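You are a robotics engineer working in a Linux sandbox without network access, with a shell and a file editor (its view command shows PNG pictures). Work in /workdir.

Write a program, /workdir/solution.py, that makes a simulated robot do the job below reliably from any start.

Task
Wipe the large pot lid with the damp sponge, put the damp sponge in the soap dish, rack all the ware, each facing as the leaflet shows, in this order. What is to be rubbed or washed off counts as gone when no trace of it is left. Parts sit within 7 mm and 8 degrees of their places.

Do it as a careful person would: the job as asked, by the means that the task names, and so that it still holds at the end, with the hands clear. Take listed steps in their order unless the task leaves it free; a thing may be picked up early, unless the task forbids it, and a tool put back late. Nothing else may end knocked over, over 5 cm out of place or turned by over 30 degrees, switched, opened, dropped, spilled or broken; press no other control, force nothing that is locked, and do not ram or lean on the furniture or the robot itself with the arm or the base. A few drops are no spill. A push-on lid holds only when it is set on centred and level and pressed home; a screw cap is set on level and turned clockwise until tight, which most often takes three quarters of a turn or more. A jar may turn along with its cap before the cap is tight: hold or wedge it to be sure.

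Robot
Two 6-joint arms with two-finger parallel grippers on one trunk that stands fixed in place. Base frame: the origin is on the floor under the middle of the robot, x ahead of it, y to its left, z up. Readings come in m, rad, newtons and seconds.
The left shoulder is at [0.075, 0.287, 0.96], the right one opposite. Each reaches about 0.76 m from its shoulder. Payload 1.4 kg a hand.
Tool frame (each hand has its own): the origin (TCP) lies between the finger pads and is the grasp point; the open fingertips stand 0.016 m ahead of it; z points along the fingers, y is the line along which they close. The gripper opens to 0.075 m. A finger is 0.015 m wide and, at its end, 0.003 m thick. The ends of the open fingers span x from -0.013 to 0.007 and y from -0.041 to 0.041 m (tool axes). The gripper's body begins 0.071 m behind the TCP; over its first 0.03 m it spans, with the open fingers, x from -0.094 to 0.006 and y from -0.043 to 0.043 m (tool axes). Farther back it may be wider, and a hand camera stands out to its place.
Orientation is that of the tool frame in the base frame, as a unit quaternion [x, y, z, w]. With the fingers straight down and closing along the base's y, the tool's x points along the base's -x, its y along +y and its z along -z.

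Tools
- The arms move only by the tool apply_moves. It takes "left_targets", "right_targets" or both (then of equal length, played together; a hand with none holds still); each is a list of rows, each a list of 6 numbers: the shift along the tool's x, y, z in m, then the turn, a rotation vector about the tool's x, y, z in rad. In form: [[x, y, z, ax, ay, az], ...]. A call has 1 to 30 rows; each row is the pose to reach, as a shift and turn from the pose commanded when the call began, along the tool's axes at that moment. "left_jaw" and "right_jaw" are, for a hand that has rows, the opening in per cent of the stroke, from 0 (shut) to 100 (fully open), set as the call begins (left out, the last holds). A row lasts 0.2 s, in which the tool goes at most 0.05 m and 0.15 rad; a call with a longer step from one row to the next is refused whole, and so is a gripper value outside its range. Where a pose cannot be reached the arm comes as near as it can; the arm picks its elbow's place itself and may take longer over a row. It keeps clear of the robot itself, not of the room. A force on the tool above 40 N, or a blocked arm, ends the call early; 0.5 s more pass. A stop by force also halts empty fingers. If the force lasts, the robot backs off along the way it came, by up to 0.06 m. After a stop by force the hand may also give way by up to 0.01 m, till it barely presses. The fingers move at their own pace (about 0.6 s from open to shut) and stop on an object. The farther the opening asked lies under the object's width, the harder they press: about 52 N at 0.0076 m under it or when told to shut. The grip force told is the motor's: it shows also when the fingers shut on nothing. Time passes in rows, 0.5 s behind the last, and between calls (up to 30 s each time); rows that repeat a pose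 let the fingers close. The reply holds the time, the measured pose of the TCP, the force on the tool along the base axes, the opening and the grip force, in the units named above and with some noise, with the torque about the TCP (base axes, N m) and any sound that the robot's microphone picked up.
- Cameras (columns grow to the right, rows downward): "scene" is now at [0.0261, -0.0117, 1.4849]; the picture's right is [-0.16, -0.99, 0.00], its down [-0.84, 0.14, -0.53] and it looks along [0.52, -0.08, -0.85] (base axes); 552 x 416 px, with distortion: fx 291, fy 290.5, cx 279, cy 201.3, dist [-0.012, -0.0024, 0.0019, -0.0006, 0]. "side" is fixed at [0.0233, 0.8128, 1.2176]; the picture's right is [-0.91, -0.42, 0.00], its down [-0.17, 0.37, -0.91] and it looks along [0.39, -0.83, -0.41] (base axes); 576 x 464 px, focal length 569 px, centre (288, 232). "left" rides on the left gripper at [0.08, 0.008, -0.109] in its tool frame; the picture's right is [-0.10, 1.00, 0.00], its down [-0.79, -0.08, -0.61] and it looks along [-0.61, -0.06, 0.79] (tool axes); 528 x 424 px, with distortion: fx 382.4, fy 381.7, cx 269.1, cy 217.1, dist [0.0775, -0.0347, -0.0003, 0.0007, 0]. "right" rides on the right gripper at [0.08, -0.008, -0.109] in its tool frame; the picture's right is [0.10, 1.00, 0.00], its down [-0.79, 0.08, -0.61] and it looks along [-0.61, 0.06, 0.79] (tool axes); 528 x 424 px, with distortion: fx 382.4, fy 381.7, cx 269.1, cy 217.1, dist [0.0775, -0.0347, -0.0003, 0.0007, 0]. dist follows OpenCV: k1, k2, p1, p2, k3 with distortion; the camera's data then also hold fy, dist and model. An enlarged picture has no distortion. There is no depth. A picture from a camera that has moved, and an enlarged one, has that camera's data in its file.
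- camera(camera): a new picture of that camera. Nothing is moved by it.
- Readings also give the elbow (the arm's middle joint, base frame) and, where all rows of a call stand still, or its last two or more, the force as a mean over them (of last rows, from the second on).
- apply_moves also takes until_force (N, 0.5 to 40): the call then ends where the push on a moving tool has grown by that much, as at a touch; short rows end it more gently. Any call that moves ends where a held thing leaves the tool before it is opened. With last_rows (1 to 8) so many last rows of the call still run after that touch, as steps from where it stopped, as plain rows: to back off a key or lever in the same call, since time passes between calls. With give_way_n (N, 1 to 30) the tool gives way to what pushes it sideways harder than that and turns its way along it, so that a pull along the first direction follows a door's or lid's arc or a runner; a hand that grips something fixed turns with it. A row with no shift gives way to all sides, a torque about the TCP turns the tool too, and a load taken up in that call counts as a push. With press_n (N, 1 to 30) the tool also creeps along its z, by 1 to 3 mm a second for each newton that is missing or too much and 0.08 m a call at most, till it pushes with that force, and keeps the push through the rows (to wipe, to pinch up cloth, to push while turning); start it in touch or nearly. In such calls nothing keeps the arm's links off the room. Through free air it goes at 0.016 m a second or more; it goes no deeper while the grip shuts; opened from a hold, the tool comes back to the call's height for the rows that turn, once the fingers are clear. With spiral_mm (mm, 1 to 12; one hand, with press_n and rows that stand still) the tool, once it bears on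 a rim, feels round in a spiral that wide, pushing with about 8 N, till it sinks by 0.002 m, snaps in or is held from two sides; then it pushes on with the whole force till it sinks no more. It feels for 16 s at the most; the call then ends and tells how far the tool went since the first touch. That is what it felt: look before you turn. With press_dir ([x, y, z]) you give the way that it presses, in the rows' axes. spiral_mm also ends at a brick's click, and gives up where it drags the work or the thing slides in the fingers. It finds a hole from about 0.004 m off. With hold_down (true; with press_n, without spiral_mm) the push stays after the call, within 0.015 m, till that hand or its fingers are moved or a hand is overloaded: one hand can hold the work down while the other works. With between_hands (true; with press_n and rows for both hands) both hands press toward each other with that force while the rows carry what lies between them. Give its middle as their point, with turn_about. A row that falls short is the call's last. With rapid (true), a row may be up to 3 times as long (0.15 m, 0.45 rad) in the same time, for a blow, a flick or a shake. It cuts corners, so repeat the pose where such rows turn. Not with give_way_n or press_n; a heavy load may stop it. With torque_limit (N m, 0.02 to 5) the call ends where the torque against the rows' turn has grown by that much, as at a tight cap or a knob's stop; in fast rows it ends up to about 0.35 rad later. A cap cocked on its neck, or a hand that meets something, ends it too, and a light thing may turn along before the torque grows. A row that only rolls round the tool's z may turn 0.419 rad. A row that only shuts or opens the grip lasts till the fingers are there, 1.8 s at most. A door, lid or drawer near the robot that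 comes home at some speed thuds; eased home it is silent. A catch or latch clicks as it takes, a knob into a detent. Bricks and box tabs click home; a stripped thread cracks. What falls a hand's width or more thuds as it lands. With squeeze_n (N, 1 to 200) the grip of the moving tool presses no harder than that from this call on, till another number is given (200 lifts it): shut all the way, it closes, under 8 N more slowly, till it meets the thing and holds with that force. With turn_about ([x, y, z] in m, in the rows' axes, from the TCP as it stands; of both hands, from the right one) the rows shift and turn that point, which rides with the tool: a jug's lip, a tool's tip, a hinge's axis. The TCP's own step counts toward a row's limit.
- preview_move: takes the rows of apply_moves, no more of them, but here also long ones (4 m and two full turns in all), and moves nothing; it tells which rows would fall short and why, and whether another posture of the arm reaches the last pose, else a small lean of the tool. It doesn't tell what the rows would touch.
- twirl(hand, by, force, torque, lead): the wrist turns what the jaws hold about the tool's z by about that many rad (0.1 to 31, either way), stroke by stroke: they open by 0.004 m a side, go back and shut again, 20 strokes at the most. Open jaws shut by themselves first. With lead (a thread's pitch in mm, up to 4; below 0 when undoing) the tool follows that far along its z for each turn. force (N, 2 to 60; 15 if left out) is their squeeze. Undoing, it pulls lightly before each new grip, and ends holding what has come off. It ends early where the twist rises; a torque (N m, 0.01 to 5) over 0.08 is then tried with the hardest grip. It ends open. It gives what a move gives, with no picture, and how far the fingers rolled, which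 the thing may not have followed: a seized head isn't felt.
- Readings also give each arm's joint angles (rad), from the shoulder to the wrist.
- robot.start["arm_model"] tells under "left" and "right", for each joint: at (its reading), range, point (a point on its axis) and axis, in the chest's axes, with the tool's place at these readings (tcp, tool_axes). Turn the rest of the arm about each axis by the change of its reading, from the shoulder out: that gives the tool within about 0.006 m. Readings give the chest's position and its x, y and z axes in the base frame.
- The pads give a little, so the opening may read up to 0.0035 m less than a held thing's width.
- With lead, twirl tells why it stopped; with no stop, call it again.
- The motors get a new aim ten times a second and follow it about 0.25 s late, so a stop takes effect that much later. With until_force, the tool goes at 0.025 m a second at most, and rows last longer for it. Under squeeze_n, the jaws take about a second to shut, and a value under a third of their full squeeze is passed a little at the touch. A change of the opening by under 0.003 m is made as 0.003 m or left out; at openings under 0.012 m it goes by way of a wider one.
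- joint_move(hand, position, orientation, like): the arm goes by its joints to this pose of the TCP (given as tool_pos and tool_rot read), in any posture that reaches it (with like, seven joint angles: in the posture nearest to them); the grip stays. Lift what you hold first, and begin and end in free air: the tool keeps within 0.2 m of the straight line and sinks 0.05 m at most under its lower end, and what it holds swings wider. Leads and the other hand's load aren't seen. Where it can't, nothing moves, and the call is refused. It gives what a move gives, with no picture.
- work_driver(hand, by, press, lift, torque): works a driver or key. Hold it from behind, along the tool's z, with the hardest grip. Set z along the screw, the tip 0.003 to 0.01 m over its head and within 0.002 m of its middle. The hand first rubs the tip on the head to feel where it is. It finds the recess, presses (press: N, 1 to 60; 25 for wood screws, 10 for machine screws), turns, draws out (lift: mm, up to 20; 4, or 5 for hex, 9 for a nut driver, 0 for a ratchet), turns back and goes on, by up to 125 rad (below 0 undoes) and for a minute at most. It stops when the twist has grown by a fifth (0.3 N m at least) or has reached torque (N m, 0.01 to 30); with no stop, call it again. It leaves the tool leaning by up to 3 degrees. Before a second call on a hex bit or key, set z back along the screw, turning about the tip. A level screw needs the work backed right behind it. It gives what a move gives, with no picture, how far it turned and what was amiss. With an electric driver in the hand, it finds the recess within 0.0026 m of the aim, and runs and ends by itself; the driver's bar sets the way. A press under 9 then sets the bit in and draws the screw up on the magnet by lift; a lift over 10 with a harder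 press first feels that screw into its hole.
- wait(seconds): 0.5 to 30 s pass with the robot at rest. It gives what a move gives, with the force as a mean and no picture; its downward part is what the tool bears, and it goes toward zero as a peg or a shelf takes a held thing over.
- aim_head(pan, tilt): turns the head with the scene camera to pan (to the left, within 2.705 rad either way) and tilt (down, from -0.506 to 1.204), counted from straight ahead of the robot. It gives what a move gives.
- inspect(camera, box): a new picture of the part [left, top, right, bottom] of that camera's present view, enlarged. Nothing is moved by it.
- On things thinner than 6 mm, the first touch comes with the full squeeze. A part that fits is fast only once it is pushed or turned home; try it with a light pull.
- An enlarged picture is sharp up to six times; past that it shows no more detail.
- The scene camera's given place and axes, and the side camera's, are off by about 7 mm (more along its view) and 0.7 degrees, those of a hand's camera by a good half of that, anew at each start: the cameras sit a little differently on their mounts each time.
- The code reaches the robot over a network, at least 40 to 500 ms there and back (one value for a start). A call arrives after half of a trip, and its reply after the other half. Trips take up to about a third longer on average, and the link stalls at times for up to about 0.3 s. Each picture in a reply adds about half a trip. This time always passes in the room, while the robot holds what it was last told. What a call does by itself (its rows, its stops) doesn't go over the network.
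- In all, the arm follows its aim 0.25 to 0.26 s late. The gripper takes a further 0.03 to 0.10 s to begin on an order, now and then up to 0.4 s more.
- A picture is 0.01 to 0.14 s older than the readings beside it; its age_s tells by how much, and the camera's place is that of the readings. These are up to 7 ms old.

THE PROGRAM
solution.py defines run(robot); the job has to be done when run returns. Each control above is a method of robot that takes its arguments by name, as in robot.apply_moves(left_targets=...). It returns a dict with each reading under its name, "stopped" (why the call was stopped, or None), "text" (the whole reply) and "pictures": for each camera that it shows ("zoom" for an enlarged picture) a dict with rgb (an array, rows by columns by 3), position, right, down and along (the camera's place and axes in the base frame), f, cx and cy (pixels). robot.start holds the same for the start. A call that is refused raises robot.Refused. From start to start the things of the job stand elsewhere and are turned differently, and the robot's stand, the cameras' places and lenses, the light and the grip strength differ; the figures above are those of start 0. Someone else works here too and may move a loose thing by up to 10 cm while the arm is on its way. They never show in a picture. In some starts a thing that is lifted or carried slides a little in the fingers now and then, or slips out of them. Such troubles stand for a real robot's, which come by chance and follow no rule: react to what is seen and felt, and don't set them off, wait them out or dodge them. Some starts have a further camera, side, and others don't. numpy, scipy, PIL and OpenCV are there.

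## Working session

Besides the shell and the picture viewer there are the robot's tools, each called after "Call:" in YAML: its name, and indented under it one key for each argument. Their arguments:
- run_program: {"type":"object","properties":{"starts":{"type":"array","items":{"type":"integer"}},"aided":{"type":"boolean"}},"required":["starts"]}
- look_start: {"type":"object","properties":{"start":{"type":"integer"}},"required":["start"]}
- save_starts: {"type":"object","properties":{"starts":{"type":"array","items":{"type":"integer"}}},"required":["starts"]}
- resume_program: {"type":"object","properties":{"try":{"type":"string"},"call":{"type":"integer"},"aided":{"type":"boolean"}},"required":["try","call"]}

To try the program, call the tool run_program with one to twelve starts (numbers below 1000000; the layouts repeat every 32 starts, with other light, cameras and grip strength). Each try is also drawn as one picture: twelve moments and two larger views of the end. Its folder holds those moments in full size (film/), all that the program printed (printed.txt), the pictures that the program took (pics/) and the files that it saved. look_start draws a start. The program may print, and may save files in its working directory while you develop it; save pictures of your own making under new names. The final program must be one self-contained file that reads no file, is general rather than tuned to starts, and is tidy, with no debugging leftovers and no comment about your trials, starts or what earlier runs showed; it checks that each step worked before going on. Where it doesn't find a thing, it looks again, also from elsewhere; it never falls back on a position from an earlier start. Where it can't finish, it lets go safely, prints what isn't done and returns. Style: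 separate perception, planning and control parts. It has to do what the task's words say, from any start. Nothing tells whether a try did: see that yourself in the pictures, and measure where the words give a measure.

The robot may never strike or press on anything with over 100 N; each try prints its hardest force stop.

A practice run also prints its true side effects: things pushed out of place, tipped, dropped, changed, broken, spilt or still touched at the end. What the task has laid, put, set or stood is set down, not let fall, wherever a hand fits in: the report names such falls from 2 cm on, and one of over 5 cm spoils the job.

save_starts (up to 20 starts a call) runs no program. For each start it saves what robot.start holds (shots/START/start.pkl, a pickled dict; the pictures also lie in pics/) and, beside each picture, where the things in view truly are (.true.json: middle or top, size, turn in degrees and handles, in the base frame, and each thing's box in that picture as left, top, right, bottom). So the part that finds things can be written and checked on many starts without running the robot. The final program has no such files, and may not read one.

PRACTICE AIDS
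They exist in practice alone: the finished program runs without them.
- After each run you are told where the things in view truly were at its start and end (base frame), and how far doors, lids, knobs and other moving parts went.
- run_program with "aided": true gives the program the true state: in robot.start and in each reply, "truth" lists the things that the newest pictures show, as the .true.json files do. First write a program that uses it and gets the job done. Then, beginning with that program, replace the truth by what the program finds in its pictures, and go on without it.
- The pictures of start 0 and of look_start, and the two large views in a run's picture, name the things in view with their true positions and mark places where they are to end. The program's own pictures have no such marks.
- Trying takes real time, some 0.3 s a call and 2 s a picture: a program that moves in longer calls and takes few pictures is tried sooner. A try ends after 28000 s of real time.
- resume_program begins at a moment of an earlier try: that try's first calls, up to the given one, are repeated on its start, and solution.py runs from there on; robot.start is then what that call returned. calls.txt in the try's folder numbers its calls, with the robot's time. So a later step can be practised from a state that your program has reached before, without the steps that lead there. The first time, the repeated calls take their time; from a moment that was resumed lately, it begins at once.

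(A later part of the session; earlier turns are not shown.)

```bash
cd /workdir && cat src/65_strategy.py src/70_control.py
```

```text
# ======================================================================================
# Planning: which hand moves what, and in which order
# ======================================================================================

GOOD = 1.2  # the merit from which a plan is taken without looking further


class Site:
    """What is where on the table, and how the arms stand to it."""

    def __init__(self, base, calibrations):
        self.base, self.calibrations = base, calibrations
        self.drainer, self.front, self.things, self.stain_seen = None, None, [], False

    def loose(self, kind):
        return [thing for thing in self.things if thing.kind is kind and thing.seat is None]

    def the(self, kind):
        if not self.loose(kind):
            raise Trouble(f"the {kind.name} is not in sight")
        return self.loose(kind)[0]

    def obstacles(self, but=(), more=()):
        """The solids on the table, without some things and with others that are not there yet."""
        x = self.drainer[0, 3]
        return ([block((x + 0.17, 1.3), (-0.9, 0.35), (0.0, 0.3))] + [solid.moved(self.drainer) for solid in DRAINER_SOLIDS]
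                + [solid for thing in self.things + list(more) if thing not in but for solid in thing.solids])

    def planner(self, hand, but=(), more=()):
        if self.drainer is None:
            solids = [block((0.1, 1.2), (-1.0, 1.0), (-0.1, 0.1))]
        else:
            solids = [block((self.front - 0.02, 1.3), (-1.0, 1.0), (-0.1, -SKIM))] + self.obstacles(but, more)
        return Planner(self.calibrations[hand], robot_solids(self.base) + solids)

    def free_spots(self, thing, step, but=(), more=()):
        """Poses on the table where a thing would stand clear, the nearest to it first."""
        (x, y, _), radius = self.drainer[:3, 3], thing.kind.radius
        spots = corners(np.arange(self.front + 0.75 * radius, x + 0.1, step), y + np.arange(-0.52, 0.53, step), (0.0,))
        rings = np.vstack([circle(radius, 0.006, 24), circle(radius / 2, 0.006, 8)])
        spots = spots[clearance(spots[:, None] + rings, self.obstacles((thing, *but), more)) > 0.013]
        return pose(None, spots[np.argsort(norm(spots - thing.at[:3, 3]))])


@dataclass
class Move:
    """A hand, its grasp on a thing, how the thing then hangs in it (both in the thing's frame), and where it goes."""
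    merit: float
    hand: str
    thing: Thing
    grasp: np.ndarray
    hold: np.ndarray
    seat: Seat = None


def both(first, second):
    """The merit of two steps, mostly that of the worse."""
    return 0.6 * np.minimum(first, second) + 0.2 * (first + second)


def best_of(moves):
    return max((move for move in moves if move and move.merit > -np.inf), key=lambda move: move.merit, default=None)


def seat_on_table(kind, at):
    return Seat(kind, at, 0.07 if kind is PLATE else 0.0, kind.round)


def prospects(site, thing, places, seat, more=()):
    """For each pose at which a thing might lie, the best move that takes it from there to a seat, or None."""
    handling, spins, found = HANDLING[thing.kind], spins_of(thing.kind), [None] * len(places)
    for hand in HANDS:
        planner = site.planner(hand, (thing,), more)
        for grasp, hold, cost in zip(handling.grasps, handling.holds, handling.costs):
            turns = spins[(planner.ease(places[:, None] @ spins @ grasp) > 0).any(0)]
            seating = ways_to_seat(planner, seat, turns @ hold)[0] if len(turns) else np.zeros(0)
            turns, seating = turns[seating > -np.inf], seating[seating > -np.inf]
            if len(turns):
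                scores = both(merits(planner, ways_to_take(places[:, None] @ turns @ grasp), handling.jaw), seating) - cost
                found = [best_of([old, Move(row.max(), hand, thing, turns[row.argmax()] @ grasp, turns[row.argmax()] @ hold, seat)])
                         for old, row in zip(found, scores)]
    return found


def direct_move(site, thing, seat):
    return prospects(site, thing, thing.at[None], seat)[0]


def plan_moves(site, things, seat):
    """The moves that bring one of these things to a seat: one, or two by way of a free spot; none if there is no way."""
    direct = best_of(direct_move(site, thing, seat) for thing in things)
    plans = [[direct]] if direct else []
    for thing in things:
        if plans and worth(plans[-1]) > GOOD:
            break
        places = site.free_spots(thing, 0.04)
        if not thing.kind.round:
            places = (places[:, None] @ spin(Z, degrees(0, 135, 45))).reshape(-1, 4, 4)
        ahead = [(move, at) for move, at in zip(prospects(site, thing, places, seat), places) if move]
        for second, at in sorted(ahead, key=lambda found: -found[0].merit)[:16:2]:
            first = direct_move(site, thing, seat_on_table(thing.kind, at))
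            if first:
                plans = sorted(plans + [[first, second]], key=worth)
                if first.merit > min(second.merit, 2.0):
                    break
    return max(plans, key=worth, default=[])


def worth(moves):
    return min(move.merit for move in moves) - 0.4 * (len(moves) - 1)


def access(site, seat, more=()):
    """How well any hand can get at a seat, from -2 (not at all) up to GOOD."""
    handling, best = HANDLING[seat.kind], -2.0
    for hand in HANDS:
        planner = site.planner(hand, more=more)
        for k in np.argsort(handling.costs):
            best = max(best, ways_to_seat(planner, seat, handling.holds[k:k + 1])[0][0] - handling.costs[k])
            if best > GOOD:
                return GOOD
    return best


def next_moves(site, seats):
    """The moves for the first of these seats that can be filled well, and without barring the way to another."""
    plans = []
    for seat in seats:
        moves = plan_moves(site, site.loose(seat.kind), seat)
        if moves:
            filled = [Thing(seat.kind, seat.at)]
            harms = [access(site, other) - after for other in seats if other is not seat
                     for after in [access(site, other, filled)] if after < GOOD]
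            if worth(moves) > GOOD and max(harms, default=0.0) < 0.25:
                return moves
            plans.append((worth(moves) - 3 * max(harms, default=0.0), moves))
    return max(plans, key=lambda plan: plan[0], default=(0.0, []))[1]


# ----- wiping

WIPE_ARC, WIPE_SWING, WIPE_SLOPE = np.radians(20), np.radians(23), np.radians(14)


@dataclass
class WipePlan:
    """Where the lid is to lie, with x toward the wiping hand; how that holds the sponge, and the other the knob."""
    merit: float
    wiper: str
    holder: str
    at: np.ndarray
    hold: np.ndarray
    knob_grasp: np.ndarray

    def stroke(self, angles, height):
        return shift(0.0, 0.0, height) @ self.at @ sponge_on_dome(angles, WIPE_SLOPE) @ self.hold

    def aside(self, distance):
        """Where the wiping hand waits."""
        return self.stroke(0.0, 0.06) @ shift(0.0, 0.0, -distance)

    def on_knob(self, angles):
        return self.at @ spin(Z, angles) @ self.knob_grasp


def wipe_plan(site, wiper, holder, hold, places, costs):
    """The best plan to wipe the lid at one of these poses with this hold on the sponge, or None."""
    moved = site.loose(LARGE_LID) + site.loose(SPONGE)
    wiping, holding = site.planner(wiper, moved), site.planner(holder, moved)
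    grasps, swings = spin(Z, degrees(150, 210, 15)) @ BY_KNOB.grasps[1], np.array([-WIPE_SWING, 0.0, WIPE_SWING])
    local = WipePlan(0.0, wiper, holder, np.eye(4), hold, grasps[:, None])
    strokes = np.concatenate([local.stroke(np.array([-WIPE_ARC, 0.0, WIPE_ARC]), 0.0), [local.aside(0.04)]])
    ways = places[:, None, None] @ np.concatenate([ways_to_take(grasps)[:, :-1], local.on_knob(swings)], 1)
    near = (wiping.ease(places[:, None] @ strokes).min(-1) > 0) & (holding.ease(ways).min(-1).max(-1) > 0)
    held = merits(holding, ways[near], BY_KNOB.jaw) - [0.3, 0.1, 0.0, 0.1, 0.3]
    scores = both(merits(wiping, places[near, None] @ strokes, 0.04), held.max(-1, initial=-np.inf)) - costs[near]
    for k in np.argsort(-scores)[:np.isfinite(scores).sum()]:
        plan = WipePlan(scores[k], wiper, holder, places[near][k], hold, grasps[held[k].argmax()])
        other = [solid for q in holding.calibration.joints(plan.on_knob(swings))[0] for solid in arm_solids(holding.calibration, q, 0.046)]
        if Planner(wiping.calibration, other).room(plan.at @ strokes, hand_points(0.04)).min() > 0.018:
            return plan
    return None


def covers(at, sponge):
    """Whether the large lid, laid at this pose, would come too near the sponge."""
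    return clearance(carried(at, np.vstack([circle(r, 0.006) for r in (0.04, LARGE_LID.radius)])), sponge.solids) < 0.01


def plan_wipe(site):
    """Where and how to wipe; it costs merit if the lid has to be moved for it, or the sponge."""
    lid, sponge = site.the(LARGE_LID), site.the(SPONGE)
    spots = np.concatenate([[shift(*lid.at[:2, 3], 0.0)], site.free_spots(lid, 0.02, (sponge,))])
    costs, headings = 0.3 * (np.arange(len(spots)) > 0) + 0.6 * covers(spots, sponge), spin(Z, degrees(0, 345, 15))
    places, costs = (spots[:, None] @ headings).reshape(-1, 4, 4), np.repeat(costs, len(headings))
    holds = HANDLING[SPONGE].grasps[[5, 6, 4]]
    plan = best_of(wipe_plan(site, wiper, holder, hold, places, costs + 0.4 * k)
                   for wiper, holder in (HANDS, HANDS[::-1]) for k, hold in enumerate(holds))
    if plan is None:
        raise Trouble("there is no room for both hands at the lid")
    return plan


def move_aside(site, sponge, plan):
    """A move that takes the sponge out of the lid's way, to where it can be taken again."""
    lid, moves = Thing(LARGE_LID, plan.at), []
    for spot in site.free_spots(sponge, 0.03, more=(lid,))[:24]:
        for at in spot @ spin(Z, degrees(0, 135, 45)):
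            onward = prospects(site, sponge, at[None], seat_on_dome(lid, heading(plan.at)), (lid,))[0]
            move = onward and direct_move(site, sponge, seat_on_table(SPONGE, at))
            if move:
                moves.append(replace(move, merit=both(move.merit, onward.merit)))
        if moves and best_of(moves).merit > 2.0:
            break
    return best_of(moves)


def grip_for_wiping(site, sponge, plan):
    """The move by which the wiping hand takes the sponge, where it lies, in its hold for wiping; or None."""
    grasps = spins_of(SPONGE) @ plan.hold
    scores = merits(site.planner(plan.wiper, (sponge,)), ways_to_take(sponge.at @ grasps), STROKE)
    return best_of(Move(score, plan.wiper, sponge, grasp, grasp) for score, grasp in zip(scores, grasps))


# ======================================================================================
# Control: one arm
# ======================================================================================

class Arm:
    """One arm's readings and moves.  Poses are true poses of the tool in the world."""

    FRICTION = np.array([0.0005, 0.004, 0.0, 0.01, 0.007, 0.008])  # how far each joint trails its command

    def __init__(self, robot, hand, base):
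        self.robot, self.hand = robot, hand
        self.note(robot.start)
        mount = inverse(forward(hand, self.q)) @ View(robot.start["pictures"][hand]).told
        self.calibration = Calibration(hand, base, mount)
        self.aim, self.command, self.lead, self.trim = self.q, self.q, np.zeros(6), np.zeros(6)
        self.jaw, self.adrift = STROKE, False
        self.held, self.in_hand = None, None  # a thing, and its pose in the tool frame

    def note(self, reply):
        self.q = np.array(reply[f"{self.hand}_joint angles"])[JOINTS]
        self.opening, self.force = reply[f"{self.hand}_opening"], np.array(reply[f"{self.hand}_wrist_force"])
        self.stopped, self.fell_short = reply.get("stopped"), "out of reach" in reply.get("text", "")

    @property
    def at(self):
        return self.calibration.tool(self.q)

    @property
    def miss(self):
        return norm(gap(forward(self.hand, self.aim), forward(self.hand, self.q))[:3])

    def play(self, qs, jaw=None, **options):
        """Run through joint readings, a row for each, with the joints' friction made up for."""
        self.jaw = self.jaw if jaw is None else float(np.clip(jaw, 0.0, STROKE))
        commands = [self.command]
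        for q in qs:
            self.lead = np.clip(self.lead + 3 * (q - self.aim), -self.FRICTION, self.FRICTION)
            self.aim = q
            commands.append(q + self.lead + self.trim)
        for first in range(0, len(qs), 30):
            tools = forward(self.hand, commands[first:first + 31])
            relative = inverse(tools[0]) @ tools[1:]
            rows = np.c_[relative[:, :3, 3], rotvec(relative[:, :3, :3])].tolist()
            self.note(self.robot.apply_moves(**{f"{self.hand}_targets": rows, f"{self.hand}_jaw": 100 * self.jaw / STROKE}, **options))
            self.command, self.adrift = commands[first + len(rows)], self.adrift or self.fell_short
            if self.stopped:
                way = np.vstack([np.linspace(a, b, 30) for a, b in zip(commands[first:first + 30], commands[first + 1:])])
                self.command = way[norm(forward(self.hand, way)[:, :3, 3] - forward(self.hand, self.q)[:3, 3]).argmin()]
                self.aim, self.adrift = self.command - self.lead - self.trim, True
                return False
        return True

    def anchor(self):
        """After a stop the commanded pose is known only roughly; in free air, set it afresh."""
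        if self.adrift:
            T = forward(self.hand, self.q)
            try:
                self.note(self.robot.joint_move(hand=self.hand, position=T[:3, 3].tolist(), like=np.insert(self.q, 2, 0.0).tolist(),
                                                orientation=Rotation.from_matrix(T[:3, :3]).as_quat().tolist()))
            except self.robot.Refused:
                return
            self.aim = self.command = backward(self.hand, T)[0]
            self.lead, self.trim, self.adrift = np.zeros(6), np.zeros(6), False

    def settle(self, tolerance=0.001, tries=4):
        """Correct the command until the tool is at its aim."""
        for _ in range(tries):
            miss = gap(forward(self.hand, self.aim), forward(self.hand, self.q))
            if norm(miss[:3]) < tolerance and norm(miss[3:]) < 10 * tolerance:
                return
            short = np.clip(self.aim - self.q, -0.05, 0.05)
            self.trim = self.trim + 0.7 * short
            self.lead = np.clip(self.lead + [0.0, 0.5, 0.0, 1.0, 1.0, 1.0] * short, -self.FRICTION, self.FRICTION)
            self.play([self.aim])

    def follow(self, poses, speed=0.06, jaw=None, **options):
        """Move on straight lines through poses, at about this speed (m/s); tells whether it got there."""
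        last, qs = self.calibration.tool(self.aim), []
        for T in poses:
            step = gap(T, last)
            count = int(np.ceil(max(norm(step[:3]), 0.2 * norm(step[3:]), 1e-4) / (0.2 * speed)))
            qs += list(self.calibration.joints(between(last, T, count))[0])
            last = T
        return self.play(subdivided(self.hand, [self.aim] + qs, 0.035, 0.11), jaw, **options)

    def feel(self, T, force=8.0):
        """Move to a pose unless something is in the way; gives the distance that is left."""
        left = norm(gap(T, self.at)[:3])
        for _ in range(3):
            before, arrived = left, self.follow([T], 0.025, until_force=force)
            left = norm(gap(T, self.at)[:3])
            if arrived or left < 0.005 or left > before - 0.004:
                break
        return left

    def travel(self, way, jaw=None):
        """Go along a planned way, slowly at both ends."""
        qs = subdivided(self.hand, np.vstack([self.aim, way[1:]]), 0.033, 0.11)
        ends = np.vstack([self.aim, qs])
        rows = np.vstack([(ends[0] + ends[1]) / 2, qs[:-1], (ends[-2] + ends[-1]) / 2, qs[-1], qs[-1]])
        if not self.play(rows, jaw) or self.miss > 0.035:
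            raise Trouble(f"the {self.hand} arm was stopped on its way")

    def grip(self, opening, squeeze=None):
        self.play([self.aim], opening, **({} if squeeze is None else {"squeeze_n": squeeze}))

    def look(self):
        """A picture from the hand's camera, with the hand masked out."""
        view = View(self.robot.camera(camera=self.hand)["pictures"][self.hand])
        view.hide(hand_parts(self.opening), self.calibration.mount(), 4 if self.calibration.mount_fit else 12)
        view.at = self.at @ self.calibration.mount()
        return view
```

```bash
cd /workdir && cat src/80_workplace.py src/85_steps.py
```

```text
# ======================================================================================
# Control: moving among the things, and keeping track of them
# ======================================================================================

TABLE_HEIGHT = 0.742
PARKED = {"left": tool_pose((0.2, 0.55, 0.24), 1.0), "right": tool_pose((0.17, -0.58, 0.24), -1.1)}


class Workplace:
    """Keeps the site up to date and brings the arms to poses in it."""

    def __init__(self, robot):
        base = shift(0.0, 0.0, -TABLE_HEIGHT)
        self.robot, self.scene, self.lost = robot, None, []
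        self.arms = {hand: Arm(robot, hand, base) for hand in HANDS}
        self.site = Site(base, {hand: arm.calibration for hand, arm in self.arms.items()})

    # ----- moves

    def planner(self, hand):
        """A planner that also knows the other arm as it stands, and what that holds."""
        other = self.arms[HANDS[1 - HANDS.index(hand)]]
        planner = self.site.planner(hand, [arm.held for arm in self.arms.values()],
                                    [Thing(other.held.kind, other.at @ other.in_hand)] if other.held else [])
        planner.solids += arm_solids(other.calibration, other.q, other.opening)
        return planner

    def go(self, hand, T, jaw=None):
        """Travel to a tool pose, clear of everything."""
        arm, planner = self.arms[hand], self.planner(hand)
        body = hand_points(arm.opening if arm.held else max(arm.opening, jaw or 0.0))
        if arm.held:
            body = np.vstack([body] + [carried(arm.in_hand, solid.hull()) for solid in arm.held.kind.solids])
        arm.anchor()
        if planner.ease(T) < -0.1 or planner.room(T, body) < -0.004:
            raise Trouble(f"the {hand} hand cannot get there")
        arm.travel(planner.route(arm.aim, arm.calibration.joints(T)[0], body), jaw)

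    def park(self, *hands):
        for hand in hands or sorted(HANDS, key=lambda hand: -self.arms[hand].at[2, 3]):
            if not self.arms[hand].held and norm(gap(self.arms[hand].at, PARKED[hand])[:3]) > 0.05:
                self.go(hand, PARKED[hand])

    # ----- the scene camera

    def overhead(self, area):
        """A sharp view of an area, joined from enlarged pictures of the scene camera."""
        views = [View(self.robot.inspect(camera="scene", box=box)["pictures"]["zoom"]) for box in zoom_boxes(self.scene, area, 4)]
        for view in views:
            view.at = self.scene.at @ inverse(self.scene.told) @ view.told
        return overhead_view(views, area)

    def find_drainer(self):
        """Fix the world frame on the drainer."""
        self.scene = View(self.robot.camera(camera="scene")["pictures"]["scene"])
        site, found = self.site, locate_drainer(self.scene)
        if found is None:
            raise Trouble("the drainer is not in sight")
        level = shift(0.0, 0.0, -found[2, 3])
        self.scene.at = level @ self.scene.told
        view = self.overhead(carried(level @ found, corners((-0.16, 0.16), (-0.24, 0.24), (0.0, 0.07))))
        upright = shift(*found[:2, 3], 0.0) @ spin(Z, heading(found))
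        fit = fit_pose(view, drainer_edges, inverse(level @ found) @ view.at, inverse(upright) @ view.at,
                       (0.02, 0.015), (6, 4, 3, 2, 2, 2), True)
        found = inverse(level) @ view.at @ inverse(fit.at)
        site.drainer, site.base = shift(*found[:2, 3], 0.0) @ spin(Z, heading(found)), shift(0.0, 0.0, -found[2, 3])
        self.scene.at = site.drainer @ inverse(found) @ self.scene.told
        site.front = table_front(self.scene, site.drainer)
        for arm in self.arms.values():
            arm.calibration.base = site.base

    def search(self, view):
        """Add the missing things that a picture shows; the large lid's x is turned to its stain."""
        site = self.site
        for thing in site.things:
            view.hide(thing.parts if thing.seat else [], margin=1)
        for thing in find_things(view, site.drainer, site.things):
            site.things.append(thing)
            if thing.kind is LARGE_LID:
                stain = find_stain(view, thing)
                thing.at, site.stain_seen = thing.at @ spin(Z, stain or 0.0), stain is not None

    def look_around(self):
        """Search the table from above with the hands' cameras until nothing is missing."""
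        for hand in HANDS:
            for x, y in ((0.05, 0.42), (-0.2, 0.45), (-0.24, 0.15)):
                planner = self.planner(hand)
                tools = viewpoints(planner, [self.site.drainer[:3, 3] + [x, -SIDE[hand] * y, 0.0]], 0.045)
                if len(tools) and missing_from(self.site.things):
                    self.go(hand, loftiest(planner, tools), STROKE)
                    view = self.arms[hand].look()
                    self.search(view)
                    TRACE("survey", view, True)
            self.park(hand)

    def survey(self, just_racked=None):
        """Find anew all that is not in the drainer, and see whether the thing just racked is in its seat."""
        self.park()
        site = self.site
        view = self.overhead(site.drainer[:3, 3] + corners((-0.42, 0.26), (-0.7, 0.7), (0.0, 0.09)))
        doubtful = just_racked if just_racked and not is_seated(view, just_racked.seat) else None
        site.things = [thing for thing in site.things if thing.seat and thing is not doubtful]
        self.search(view)
        TRACE("survey", view, not doubtful)
        if all(arm.calibration.mount_fit for arm in self.arms.values()):
            if missing_from(site.things) not in ([], self.lost):
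                self.look_around()
            if doubtful and doubtful.kind in missing_from(site.things):
                site.things.append(replace(doubtful, askew=True))
            self.lost = missing_from(site.things)

    # ----- the hands' cameras

    def sight(self, hand, view, search):
        """Improve an arm's calibration by a picture that shows the drainer."""
        arm, expected = self.arms[hand], inverse(self.site.drainer) @ view.at
        fit = sight_drainer(view, expected, search and len(arm.calibration.sightings) < 2) or search and sight_drainer(view, expected, True)
        if fit:
            arm.calibration.add(arm.q, fit, self.site.drainer)
        return fit

    def calibrate(self, hand):
        arm, views, visited = self.arms[hand], [], []
        while len(arm.calibration.sightings) < 7 or not arm.calibration.mount_fit:
            if len(views) > 16:
                raise Trouble(f"the {hand} camera does not make out the drainer")
            self.go(hand, looking_pose(self.planner(hand), self.site.drainer, visited), STROKE)
            visited.append(arm.q)
            views.append(arm.look())
            self.sight(hand, views[-1], True)
            if len(views) > 3 and not arm.calibration.mount_fit:
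                arm.calibration.mount_fit = sight_fingers(views, arm.opening, arm.calibration.nominal_mount)
                arm.calibration.solve()
        self.park(hand)


# ======================================================================================
# Control: taking things and putting them down
# ======================================================================================

class Handler(Workplace):
    """Takes things and sets them down, and checks each of these steps."""

    def look_closely(self, hand, thing, reach):
        view = self.arms[hand].look()
        for arm in self.arms.values():
            if arm.held and arm.held is not thing:
                view.hide(Thing(arm.held.kind, arm.at @ arm.in_hand).parts)
        at = sight_lying(view, thing, reach)
        if at is None:
            raise Trouble(f"the {thing.kind.name} is not where it was")
        thing.at = at

    def check_grip(self, hand):
        arm = self.arms[hand]
        least, most = HANDLING[arm.held.kind].widths
        if not least < arm.opening < most:
            name, arm.held = arm.held.kind.name, None
            raise Trouble(f"the {name} is not in the fingers")

    def shut_on(self, move):
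        """Shut the fingers gently, then firmly; tells whether they have a good bite of the thing."""
        arm, handling = self.arms[move.hand], HANDLING[move.thing.kind]
        arm.settle()
        arm.grip(0.0, min(handling.squeeze, 15.0))
        TRACE("shut", arm, move.thing)
        if not max(handling.bite, handling.widths[0]) < arm.opening < handling.widths[1]:
            arm.grip(handling.jaw)
            return False
        arm.held, arm.in_hand = move.thing, inverse(move.hold)
        if move.thing.kind is not PLATE and handling.squeeze > 15.0:
            arm.grip(0.0, handling.squeeze)
        return True

    def grasp(self, move):
        """Close in on a thing, looking at it twice on the way, and shut the fingers on it; failing that, a little deeper."""
        hand, thing, arm = move.hand, move.thing, self.arms[move.hand]
        self.go(hand, ways_to_take(thing.at @ move.grasp)[0], HANDLING[thing.kind].jaw)
        self.look_closely(hand, thing, 0.02)
        for deeper in (0.0, 0.002, 0.004):
            arm.follow(ways_to_take(thing.at @ move.grasp)[2 if deeper else 1:3], 0.1)
            arm.settle(0.0015)
            self.look_closely(hand, thing, 0.016 if deeper else 0.006)
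            arm.follow([thing.at @ move.grasp @ shift(0.0, 0.0, -0.025)])
            if arm.feel(thing.at @ move.grasp @ shift(0.0, 0.0, deeper)) > 0.008:
                break
            if self.shut_on(move):
                return
        raise Trouble(f"the fingers do not get round the {thing.kind.name}")

    def take(self, move):
        arm, thing = self.arms[move.hand], move.thing
        self.grasp(move)
        arm.follow([ways_to_take(thing.at @ move.grasp)[-1]], 0.05)
        arm.grip(0.0, HANDLING[thing.kind].squeeze)
        TRACE("lifted", arm, thing)
        self.check_grip(move.hand)

    def way_to(self, hand, seat):
        (merit,), (way,) = ways_to_seat(self.planner(hand), seat, inverse(self.arms[hand].in_hand)[None])
        if merit == -np.inf:
            raise Trouble(f"there is no way to the place of the {seat.kind.name}")
        return way

    def take_aim(self, hand, seat, way):
        """The way to a seat, corrected by a look at the held thing and at what is to bear it."""
        arm, was_in_hand, moved = self.arms[hand], self.arms[hand].in_hand, np.eye(4)
        view = arm.look()
        if seat.kind is not SPONGE:
            at, view.at = view.at, arm.calibration.mount()
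            seen, view.at = sight_held(view, seat.kind, arm.in_hand), at
            arm.in_hand = arm.in_hand if seen is None else seen
        if seat.host:
            was = seat.host.at
            self.look_closely(hand, seat.host, 0.02)
            moved = seat.host.at @ inverse(was)
            seat.at = moved @ seat.at
        if seat.racked:
            for thing in self.site.things:
                view.hide(Thing(thing.kind, arm.at @ arm.in_hand).parts if thing is arm.held else thing.parts, margin=6)
            fit = self.sight(hand, view, False)
            TRACE("sighted", arm, view, fit)
        return moved @ way @ was_in_hand @ inverse(arm.in_hand)

    def lower(self, hand, way):
        """Go down a way by feel; tells whether the held thing got to its end."""
        arm = self.arms[hand]
        arm.follow(way[:2])
        arm.settle()
        if arm.held.kind is PLATE:
            arm.grip(0.0, 25.0)
        for T in way[2:-1]:
            left = arm.feel(T, 10.0)
            TRACE("in", arm, arm.held, left)
            self.check_grip(hand)
            if left > 0.012:
                return False
        return True

    def put(self, hand, seat):
        arm, thing = self.arms[hand], self.arms[hand].held
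        for _ in range(3):
            way = self.way_to(hand, seat)
            self.go(hand, way[0])
            self.check_grip(hand)
            TRACE("hover", arm, thing)
            way = self.take_aim(hand, seat, way)
            if self.lower(hand, way):
                thing.at, thing.seat = (seat.rest, seat) if seat.racked else (way[-2] @ arm.in_hand, None)
                if thing.kind is PLATE and not seat.racked:
                    thing.at = seat.at
                return self.let_go(hand, way[-1])
            arm.follow([shift(0.0, 0.0, way[0][2, 3] - arm.at[2, 3]) @ arm.at], 0.04)
        raise Trouble(f"the {thing.kind.name} does not go into its place")

    def let_go(self, hand, withdrawn):
        arm, thing = self.arms[hand], self.arms[hand].held
        arm.grip(HANDLING[thing.kind].release)
        arm.held = None
        arm.follow([withdrawn], 0.05)
        TRACE("out", arm, thing)

    def carry(self, move):
        if move is None:
            raise Trouble("a thing cannot be brought to its place")
        TRACE("move", move)
        self.park(*(hand for hand in HANDS if hand != move.hand))
        self.take(move)
        self.put(move.hand, move.seat)

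    def set_down(self, hand):
        """Get rid of a held thing: on the nearest free spot, or else on whatever lies under it."""
        arm, thing = self.arms[hand], self.arms[hand].held
        thing.at = arm.at @ arm.in_hand
        planner, hold = self.planner(hand), inverse(arm.in_hand)[None]
        seats = (Seat(thing.kind, spot @ spin(Z, turn), seat_on_table(thing.kind, spot).ridge)
                 for spot in self.site.free_spots(thing, 0.03) for turn in ([0.0] if thing.kind.round else degrees(0, 150, 30)))
        try:
            self.put(hand, next(seat for seat in seats if ways_to_seat(planner, seat, hold)[0][0] > 0.5))
        except (Trouble, StopIteration):
            if arm.held:
                lowest = min(part[:, 2].min() for part in Thing(thing.kind, arm.at @ arm.in_hand).parts)
                arm.follow([shift(0.0, 0.0, -lowest) @ arm.at], 0.025, until_force=8.0)
                self.let_go(hand, arm.at @ shift(0.0, 0.0, -0.05))

    def free_hands(self):
        """After trouble: empty both hands and get them clear of the things."""
        for hand in sorted(HANDS, key=lambda hand: not (self.arms[hand].held and self.arms[hand].held.kind is SPONGE)):
            arm = self.arms[hand]
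            if arm.held and not HANDLING[arm.held.kind].widths[0] < arm.opening:
                arm.held = None
            if not arm.held:
                arm.grip(max(arm.jaw, arm.opening + 0.012))
            if arm.at[2, 3] < 0.2:
                back = arm.at if arm.held else arm.at @ shift(0.0, 0.0, -0.03)
                arm.follow([back, shift(0.0, 0.0, 0.04) @ back], 0.05)
            if arm.held:
                self.set_down(hand)
            self.park(hand)
```

```bash
cd /workdir && cat src/90_job.py dev/debug.py dev/full.py dev/rack.py dev/edit.py m.sh
```

```text
# ======================================================================================
# The job
# ======================================================================================

class Wiping:
    """One hand holds the large lid by its knob and turns it, the other rubs it with the sponge."""

    def __init__(self, handler, plan):
        self.handler, self.plan, self.swing = handler, plan, 0.0
        self.wiper, self.holder = handler.arms[plan.wiper], handler.arms[plan.holder]
        self.lid, self.sponge = handler.site.the(LARGE_LID), handler.site.the(SPONGE)
        plan.at = shift(*self.lid.at[:2, 3], 0.0) @ spin(Z, heading(plan.at))

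    def knob_move(self):
        grasp = spin(Z, heading(self.plan.at) + self.swing - heading(self.lid.at)) @ self.plan.knob_grasp
        return Move(0.0, self.plan.holder, self.lid, grasp, grasp)

    def take_up(self):
        """Take the sponge, by way of a rest on the lid if it cannot be taken in the right hold where it lies; then the knob."""
        handler, site, plan = self.handler, self.handler.site, self.plan
        move = grip_for_wiping(site, self.sponge, plan)
        if move is None or move.merit < GOOD:
            for step in plan_moves(site, [self.sponge], seat_on_dome(self.lid, heading(plan.at)))[:1] or [None]:
                handler.carry(step)
            handler.park(plan.holder)
            move = grip_for_wiping(site, self.sponge, plan)
        if move is None:
            raise Trouble("the sponge is not yet where the wiping hand can take it")
        handler.take(move)
        self.wiper.in_hand = inverse(plan.hold)
        handler.go(plan.wiper, plan.aside(0.12))
        handler.grasp(self.knob_move())

    def swing_to(self, angle):
        self.holder.follow(self.plan.on_knob(np.linspace(self.swing, angle, 5)[1:]), 0.1)
        self.holder.settle(0.002)
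        self.swing = angle

    def turn_lid(self, facing):
        """Turn the lid, stroke by stroke, until this angle of it faces the wiping hand."""
        left = np.angle(np.exp(1j * (heading(self.plan.at) - facing - heading(self.lid.at))))
        while abs(left) > 0.04:
            stroke = np.clip(self.swing + left, -WIPE_SWING, WIPE_SWING) - self.swing
            if abs(stroke) > 0.04:
                self.swing_to(self.swing + stroke)
                left, self.lid.at = left - stroke, self.plan.at @ spin(Z, heading(self.lid.at) + stroke - heading(self.plan.at))
            else:
                self.holder.grip(BY_KNOB.release)
                self.holder.held = None
                self.swing_to(-self.swing)
                self.handler.look_closely(self.plan.holder, self.lid, 0.008)
                self.holder.follow([self.lid.at @ self.knob_move().grasp])
                if not self.handler.shut_on(self.knob_move()):
                    raise Trouble("the knob is not in the fingers")
        self.handler.check_grip(self.plan.holder)

    def rub(self, depth):
        plan = self.plan
        self.wiper.follow([plan.stroke(0.0, 0.025), plan.stroke(0.0, 0.004)], 0.15)
        there_and_back = WIPE_ARC * np.array([0.0] + 2 * [0.5, 1.0, 0.5, 0.0, -0.5, -1.0, -0.5, 0.0])
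        rubbed = self.wiper.follow(plan.stroke(there_and_back, -depth), 0.11)
        TRACE("rubbed", self.wiper, self.sponge)
        self.wiper.follow([plan.stroke(0.0, 0.025)], 0.15)
        self.handler.check_grip(plan.wiper)
        if not rubbed:
            raise Trouble("the sponge was stopped on the lid")

    def clean(self):
        """Rub along the stain and beyond its ends; while any of it shows, all round the lid."""
        along, around = [(degrees(-45, 45, 45), 0.008), (degrees(-66, 66, 44), 0.011)], [(degrees(-160, 160, 40), 0.011)]
        for rounds in [along] * self.handler.site.stain_seen + [around]:
            for facings, depth in rounds:
                now = np.angle(np.exp(1j * (heading(self.plan.at) - heading(self.lid.at))))
                for facing in facings if now < 0 else facings[::-1]:
                    self.turn_lid(facing)
                    self.rub(depth)
                self.wiper.follow([self.plan.aside(0.08)], 0.15)
                TRACE("seen", is_clean(self.holder.look(), self.lid))
            if is_clean(self.holder.look(), self.lid):
                return
        raise Trouble("the stain does not come off")

    def finish(self):
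        self.handler.let_go(self.plan.holder, self.holder.at @ shift(0.0, 0.0, -0.06))
        self.handler.park(self.plan.holder)


class Job(Handler):
    def __init__(self, robot):
        super().__init__(robot)
        self.wiped, self.seats = False, []

    def recover(self):
        """Empty the hands, get them clear and look again."""
        for _ in range(3):
            try:
                self.free_hands()
                return self.site.drainer is None or self.survey()
            except (Trouble, self.robot.Refused) as trouble:
                print(f"More trouble: {trouble}.")
                TRACE("trouble", trouble)
        raise Trouble("the hands do not get clear")

    def attempt(self, step, tries):
        """Do a step; after trouble, recover and start it anew."""
        for _ in range(tries):
            try:
                step()
                return True
            except (Trouble, self.robot.Refused) as trouble:
                print(f"Trouble: {trouble}.")
                TRACE("trouble", trouble)
                self.recover()
        return False

    def get_ready(self):
        self.park()
        self.find_drainer()
        self.seats = seats_in(self.site.drainer)
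        self.survey()
        for hand in HANDS:
            self.calibrate(hand)
        if missing_from(self.site.things):
            self.survey()

    def wipe_lid(self):
        site, plan = self.site, plan_wipe(self.site)
        lid, sponge = site.the(LARGE_LID), site.the(SPONGE)
        TRACE("wipe", plan)
        if covers(plan.at, sponge):
            self.carry(move_aside(site, sponge, plan))
        if norm(gap(plan.at, lid.at)[:2]) > 0.001:
            self.carry(direct_move(site, lid, seat_on_table(LARGE_LID, plan.at)))
            self.survey()
            if norm(gap(plan.at, site.the(LARGE_LID).at)[:2]) > 0.015:
                raise Trouble("the large lid is not where it was put")
        wiping = Wiping(self, plan)
        wiping.take_up()
        wiping.clean()
        self.wiped = True
        wiping.finish()
        seat = seat_in_dish(site.the(DISH))
        if ways_to_seat(self.planner(plan.wiper), seat, plan.hold[None])[0][0] < GOOD:
            seat = seat_on_dome(wiping.lid, heading(plan.at))
        self.put(plan.wiper, seat)
        if seat.host.kind is DISH:
            self.survey()

    def sponge_is_in_dish(self):
        return any(lies_in(sponge, dish) for sponge in self.site.loose(SPONGE) for dish in self.site.loose(DISH))

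    def put_sponge_away(self):
        for _ in range(3):
            if self.sponge_is_in_dish():
                return
            moves = plan_moves(self.site, [self.site.the(SPONGE)], seat_in_dish(self.site.the(DISH)))
            self.carry(moves[0] if moves else None)
            self.survey()
        raise Trouble("the sponge is not in the soap dish")

    def open_seats(self):
        return [seat for seat in self.seats if all(thing.seat is not seat for thing in self.site.things)]

    def rack_one(self, move):
        self.carry(move)
        self.survey(move.thing if move.seat.racked else None)

    def rack_ware(self):
        tries = dict.fromkeys(self.seats, 0)
        while moves := next_moves(self.site, [seat for seat in self.open_seats() if tries[seat] < 5]):
            tries[moves[-1].seat] += 1
            self.attempt(lambda: self.rack_one(moves[0]), 1)
            TRACE("checkpoint", moves[0])

    def left_undone(self):
        return (["wiping the large lid"] * (not self.wiped) + ["putting the sponge in the soap dish"] * (not self.sponge_is_in_dish())
                + [f"racking a {seat.kind.name}" for seat in self.open_seats()] + ["racking the ware"] * (not self.seats)
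                + [f"seating a {thing.kind.name} properly" for thing in self.site.things if thing.askew])

    def do(self):
        if (self.attempt(self.get_ready, 3) and self.attempt(lambda: self.wiped or self.wipe_lid(), 5)
                and self.attempt(self.put_sponge_away, 4)):
            self.rack_ware()


def run(robot):
    job = Job(robot)
    try:
        job.do()
    except Trouble as trouble:
        print(f"Giving up: {trouble}.")
    undone = job.left_undone()
    print(f"Not done: {'; '.join(undone)}." if undone else "The job is done.")


import pickle, os, sys, time, traceback, types
np.set_printoptions(precision=1, suppress=True, linewidth=200)
LOG = open('log.txt', 'a'); W = [None]; T0 = time.time(); NPIC = [0]; VERBOSE = [False]
def log(*a):
    print(' '.join(str(x) for x in a)[:400], file=LOG, flush=True)
class Spy:
    def __init__(s, robot, n=0):
        s.r, s.n, s.start, s.Refused, s.t = robot, n, robot.start, robot.Refused, 0
    def __getattr__(s, k):
        if k.startswith('__'): raise AttributeError(k)
        f = getattr(s.r, k)
        def g(**kw):
            s.n += 1
            try: r = f(**kw)
            except s.Refused as e: log('  call', s.n, k, 'REFUSED', e); raise
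            s.last = r; s.t = r.get('t', s.t)
            extra = [l for l in r['text'].split('\n') if not l.startswith(('t:', 'left_', 'right_', 'chest', 'head', 'left joints allow', 'right joints allow'))]
            if k not in ('camera', 'inspect') and (r.get('stopped') or extra): log('  call', s.n, k, 't', s.t, r.get('stopped'), extra)
            return r
        return g
def save(w, name):
    r = w.robot; w.robot = None
    for a in w.arms.values(): a.robot = None
    pickle.dump((r.n, w), open(name + '.pkl', 'wb')); log('SAVED', name, 'call', r.n, 't', r.t, 'wall %.0f' % (time.time() - T0))
    w.robot = r
    for a in w.arms.values(): a.robot = r
def resume(robot, path):
    n, w = pickle.load(open('/workdir/runs/' + path + '.pkl', 'rb'))
    w.robot = Spy(robot, n); W[0] = w
    for a in w.arms.values(): a.robot = w.robot
    return w
_m = types.ModuleType('solx'); sys.modules['solx'] = _m
for _k, _v in list(globals().items()):
    if isinstance(_v, type) and _v.__module__ == __name__: _v.__module__ = 'solx'; setattr(_m, _k, _v)
def _kind(name): return next(k for k in KINDS if k.name == name)
_kind.__module__ = 'solx'; _m._kind = _kind
Kind.__reduce__ = lambda s: (_kind, (s.name,))
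Kind.__repr__ = lambda s: s.name
def picture(im, name):
    NPIC[0] += 1; cv2.imwrite('d%03d_%s.jpg' % (NPIC[0], name.replace(' ', '')), im, [1, 92]); return 'd%03d' % NPIC[0]
def draw(view, things, name, colours=None):
    im = view.rgb[:, :, ::-1].copy()
    for k, t in enumerate(things):
        at = inverse(t.at) @ view.at; _, p, n = thing_edges(t.kind, 7.0)(view, at)
        for u in view.project(p, at)[0]: cv2.circle(im, (int(u[0] * 16), int(u[1] * 16)), 10, colours[k] if colours else (0, 0, 255), -1, cv2.LINE_AA, 4)
    return picture(im, name)
def snap(w, p, name, size=0.13, cams=('side', 'scene')):
    ims = []
    for c in cams:
        if c == 'side' and not getattr(w, 'side', 0): continue
        if c in HANDS: ims.append(w.robot.camera(camera=c)['pictures'][c]['rgb']); continue
        v = w.scene if c == 'scene' else w.side
        u, z = v.project(np.array(p)); h = size * v.focal[0] / z
        b = [max(0, u[0] - h), max(0, u[1] - .8 * h), min(v.width, u[0] + h), min(v.height, u[1] + .8 * h)]
        ims.append(w.robot.inspect(camera=c, box=[int(x) for x in b])['pictures']['zoom']['rgb'])
    picture(np.hstack([cv2.resize(i[:, :, ::-1], (500, 400), interpolation=cv2.INTER_AREA) for i in ims]), name)
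def lean_of(g): return round(float(np.degrees(angle_between(g[:3, 2], -Z))))
def TRACE(what, *a):
    w = W[0]; now = 't %.0f c%d w%.0f p%.0f' % (w.robot.t, w.robot.n, time.time() - T0, time.process_time())
    if what == 'fit':
        v, kind, guess, at, score = a
        log('   fit', kind.name, '%.2f' % score, gap(at, guess) * 1000, draw(v, [Thing(kind, guess), Thing(kind, at)], 'fit' + kind.name, [(255, 128, 0), (0, 0, 255)]))
    elif what == 'survey':
        v, seated = a; things = w.site.things
        log('survey', 'seated' if seated else 'NOT SEATED', len(things), 'MISSING' * (len(things) < 14), draw(v, things, 'survey'), now)
        old = getattr(w, 'was', [])
        for t in things:
            if not t.seat and not any(k is t.kind and norm(p - t.at[:3, 3]) < 0.006 for k, p in old): log('   at', t.kind.name, t.at[:3, 3] * 1000, round(np.degrees(heading(t.at))))
        w.was = [(t.kind, t.at[:3, 3].copy()) for t in things]
    elif what == 'clean': log('  clean?', len(a[1]), np.percentile(a[1], (20, 50, 80)) * 100, picture(a[0].rgb[:, :, ::-1], 'clean'), now)
    elif what == 'move': m = a[0]; log('MOVE', m.hand, m.thing.kind.name, m.thing.at[:3, 3] * 1000, 'to', m.seat.at[:3, 3] * 1000, 'merit %.2f' % m.merit, 'lean', lean_of(m.grasp), now)
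    elif what == 'wipe': p = a[0]; log('WIPE', p.wiper, '%.2f' % p.merit, p.at[:3, 3] * 1000, round(np.degrees(heading(p.at))), 'lean', lean_of(p.hold), now); save(w, 'c%d' % w.robot.n)
    elif what == 'trouble': log('TROUBLE', a[0], now, '>'.join(f.name for f in traceback.extract_tb(a[0].__traceback__)[1:])); picture(np.hstack([cv2.resize(w.robot.camera(camera=c)['pictures'][c]['rgb'][:, :, ::-1], (530, 420)) for c in ('left', 'scene', 'right')]), 'trouble')
    elif what == 'seen': pass
    elif what == 'checkpoint': save(w, 'c%d' % w.robot.n)
    elif what == 'sighted':
        arm, v, fit = a; log('   sighted', *(('%.2f' % fit.share, fit.count, gap(w.site.drainer @ fit.at, v.at) * 1000) if fit else ()))
    else:
        arm, t = a[:2]; log('  ' + what, t.kind.name, 'open %.1f' % (arm.opening * 1000), 'F', arm.force, 'miss', gap(arm.at, arm.calibration.tool(arm.aim)) * 1000, ['%.1f' % (1000 * x) for x in a[2:]], now)
        if what == 'in' and a[2] > 0.012 or VERBOSE[0] and what in ('in', 'out'): snap(w, arm.at[:3, 3], what, 0.14, ('side', 'scene', arm.hand))
def begin(robot):
    w = W[0] = Job(Spy(robot)); w.side = 0
    if 'side' in robot.start['pictures']: w.side = View(robot.start['pictures']['side']); w.side.at = w.site.base @ w.side.told
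    return w
def guarded(w, f):
    try: f()
    except Exception: log('CRASH'); [log(l) for l in traceback.format_exc().split('\n')]; print(traceback.format_exc()[-600:])
    if w.site.drainer is not None: snap(w, w.site.drainer[:3, 3] + [0, 0, 0.05], 'end', 0.27)
    undone = w.left_undone(); log('END', undone, 't', w.robot.t, 'wall %.0f' % (time.time() - T0)); print('undone:', undone)
def run(robot):
    w = begin(robot); guarded(w, w.do)
def run(robot):
    w = resume(robot, '028_start0/c58'); VERBOSE[0] = True; w.wiped = True
    guarded(w, w.rack_ware)
import re,glob
def sub(old,new,count=1):
    hits=[f for f in sorted(glob.glob('/workdir/src/*.py')) if old in open(f).read()]
    assert len(hits)==1,(len(hits),old[:70])
    s=open(hits[0]).read(); assert s.count(old)==count,(s.count(old),old[:70]); open(hits[0],'w').write(s.replace(old,new))
def redef(name,new):
    "replace a whole top-level function or a method"
    for f in sorted(glob.glob('/workdir/src/*.py')):
        s=open(f).read(); m=re.search(r'^( *)def '+name+r'\(.*?(?=\n\n+(?! {0,99}\n)(?!\1 )|\Z)',s,re.S|re.M)
        if m:
            tail=m.group(0)[len(m.group(0).rstrip('\n')):]
            open(f,'w').write(s[:m.start()]+new.strip('\n')+tail+s[m.end():]); return
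    raise KeyError(name)
#!/bin/bash
# m.sh rundir pattern cols [w h]
python3 - "$@" <<'P'
import sys,glob,cv2,numpy as np
d,pat,cols=sys.argv[1],sys.argv[2],int(sys.argv[3])
fs=sorted(set(f for p in pat.split(',') for f in glob.glob(f'/workdir/runs/{d}/{p}')))
ims=[cv2.imread(f) for f in fs]
W=int(sys.argv[4]) if len(sys.argv)>4 else ims[0].shape[1];H=int(W*ims[0].shape[0]/ims[0].shape[1])
ims=[cv2.resize(i,(W,H),interpolation=cv2.INTER_AREA) for i in ims]
for i,f in zip(ims,fs): cv2.putText(i,f.split('/')[-1][:-4],(4,14),0,0.5,(0,0,255),1,cv2.LINE_AA)
while len(ims)%cols: ims.append(ims[0]*0)
cv2.imwrite('/workdir/pics/m.png',np.vstack([np.hstack(ims[i:i+cols]) for i in range(0,len(ims),cols)]));print(len(fs))
P
```

```bash
cd /workdir && cp -r src dev/src_ctx6 && ls runs | tail -30 && grep -h -E "MOVE|lifted plate|hover plate|fit plate|in plate|TROUBLE|survey" runs/034_start4/log.txt | cut -c1-170 | grep -A14 "MOVE.*plate" | head -90
```

```text
020_start0
021_start0
022_start0
023_start0
024_start0
025_start0
026_start0
027_start0
028_start0
029_start0
030_start0
031_start0
032_start0
033_start0
033_start1
033_start2
033_start3
034_start0
034_start1
034_start10
034_start11
034_start2
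034_start3
034_start4
034_start5
034_start6
034_start7
034_start8
034_start9
tmp
MOVE left plate [474.2 394.6  -0. ] to [557.3 -36.6  88.7] merit 2.28 lean 63 t 597 c344 w1841 p30
   fit plate 0.77 [-3.8  0.2  1.1  0.1  1.5  0. ] d031
   fit plate 0.87 [-0.8  1.9 -0.9  4.1  4.   0. ] d032
  lifted plate open 1.9 F [ 0.  -0.1 -1.9] miss [-1.1 -0.8 -1.6  1.7 18.6 -5.2] [] t 628 c356 w1861 p31
  hover plate open 1.9 F [ 2.2 -0.5 -0.4] miss [-1.5  0.7 -3.9 19.5  9.4  5.5] [] t 636 c358 w1871 p31
   fit plate 0.36 [ -24.2   -0.4   -3.9   13.7 -245.4    4.2] d033
  in plate open 2.2 F [ 3.3 -1.4 -0.6] miss [ 0.1 -0.5 -1.8 -1.8 -3.6  0.8] ['1.9'] t 646 c366 w1884 p31
  in plate open 2.2 F [-2.9 -0.1 -1.3] miss [-2.4 -0.6  0.9  1.5  3.4  1.5] ['2.6'] t 647 c367 w1886 p31
  in plate open 2.2 F [-0.4  0.3  5. ] miss [ -1.1  -8.6   9.4 -49.9  -4.5 -16.9] ['12.8'] t 650 c368 w1890 p31
  hover plate open 2.2 F [1.1 0.3 0.1] miss [ 0.6  0.8 -1.   9.5  5.1  7.6] [] t 657 c373 w1904 p32
   fit plate 0.43 [  -8.9   -0.7   -5.1    7.8 -143.     6.5] d035
  in plate open 2.2 F [-0.9  0.4  0. ] miss [ 1.4 -0.3  4.5  5.4 -1.  -2.2] ['4.8'] t 667 c381 w1919 p32
  in plate open 2.4 F [0.7 0.7 5. ] miss [ -1.1  -2.    1.1 -11.2   6.3  -8.9] ['2.6'] t 669 c382 w1922 p32
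  in plate open 2.4 F [ 1.  -1.9  0.2] miss [ -1.1  -9.7   4.4 -63.4   1.1 -26.2] ['31.5'] t 671 c383 w1925 p32
  hover plate open 2.2 F [-1.   0.2 -1.7] miss [-1.7  1.  -3.2  4.8  8.6 -1.8] [] t 678 c389 w1936 p32
--
MOVE right plate [ 644.8 -491.8    0. ] to [507.1 -36.   88.7] merit 1.30 lean 60 t 701 c413 w1980 p37
   fit plate 0.78 [-0.   3.4  0.4 -2.9 -6.1  0. ] d040
   fit plate 0.75 [-0.8 -0.7  0.9 -1.6  1.2 -0. ] d041
  lifted plate open 4.5 F [ 0.7  0.4 -1.7] miss [-0.1 -0.6 -1.7  4.  10.8 -6. ] [] t 730 c427 w1998 p37
  hover plate open 4.5 F [-0.1  0.  -0.6] miss [ -2.7   1.8  -4.6 -14.8   0.8   2.3] [] t 736 c428 w2008 p37
   fit plate 0.72 [  -2.4   17.8    2.4 -256.   -78.7   -8.6] d042
  in plate open 4.6 F [-1.5  0.2 -1.4] miss [ 0.6  0.5  2.   3.9 -6.2  0.5] ['2.2'] t 747 c436 w2023 p38
  in plate open 4.6 F [-3.  -0.3 -0.9] miss [-0.  -0.   0.9  3.9 -6.1 -1.5] ['0.9'] t 748 c437 w2024 p38
  in plate open 4.6 F [-1.9 -0.6 -0.7] miss [ -0.3   0.7   0.2   4.2 -11.    0.6] ['0.8'] t 751 c438 w2027 p38
   fit plate 0.66 [-0.6  0.1  1.4 -6.2 -2.4  6.8] d043
survey seated 14  d044 t 760 c453 w2044 p40
MOVE right plate [ 551.1 -699.9    0. ] to [456.9 -35.5  88.7] merit 2.28 lean 63 t 760 c453 w2045 p41
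   fit plate 0.78 [ 0.1  3.2  0.9 -4.5  0.9 -0. ] d045
   fit plate 0.81 [-1.2 -2.8  0.2 -0.1 -1.8  0. ] d046
  lifted plate open 2.2 F [ 2.2 -1.3 -2.1] miss [-1.4  1.5 -3.  19.8  8.   2.9] [] t 792 c470 w2067 p41
  hover plate open 2.2 F [ 1.7  0.6 -0.2] miss [-4.5 -2.4  1.1 -4.9 16.3 -8.9] [] t 802 c472 w2081 p42
   fit plate 0.31 [ -18.6    4.1    6.8  -61.9 -216.4    2.3] d047
  in plate open 2.5 F [ 0.2 -0.1 -0.4] miss [ 0.2 -0.6  1.2  0.2 -4.6  7. ] ['1.4'] t 810 c478 w2093 p42
  in plate open 2.5 F [-2.  -0.1 -1. ] miss [-1.  -1.1 -1.3  0.6  2.4  2.8] ['1.9'] t 811 c479 w2095 p42
  in plate open 2.5 F [-1.   0.9 -0.3] miss [-0.4 -0.9  0.1  0.6  4.7  3. ] ['1.0'] t 814 c480 w2100 p43
   fit plate 0.66 [-1.1  0.2  2.   3.2 -9.5 -0.3] d048
survey seated 14  d049 t 823 c494 w2119 p44
MOVE right tumbler [ 317.3 -345.9   -0. ] to [ 575.  -178.7   16.3] merit 2.94 lean 20 t 823 c494 w2121 p46
survey seated 14  d054 t 872 c528 w2175 p48
MOVE right tumbler [ 369.4 -231.7   -0. ] to [ 574.2 -255.9   16.3] merit 2.87 lean 20 t 872 c528 w2177 p49
survey seated 14  d059 t 922 c562 w2230 p51
```

```bash
cd /workdir && ./m.sh 034_start4 'd031*,d032*,d033*,d034*,d035*,d042*,d043*,d047*,d048*' 3 520
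```

```text
9
```

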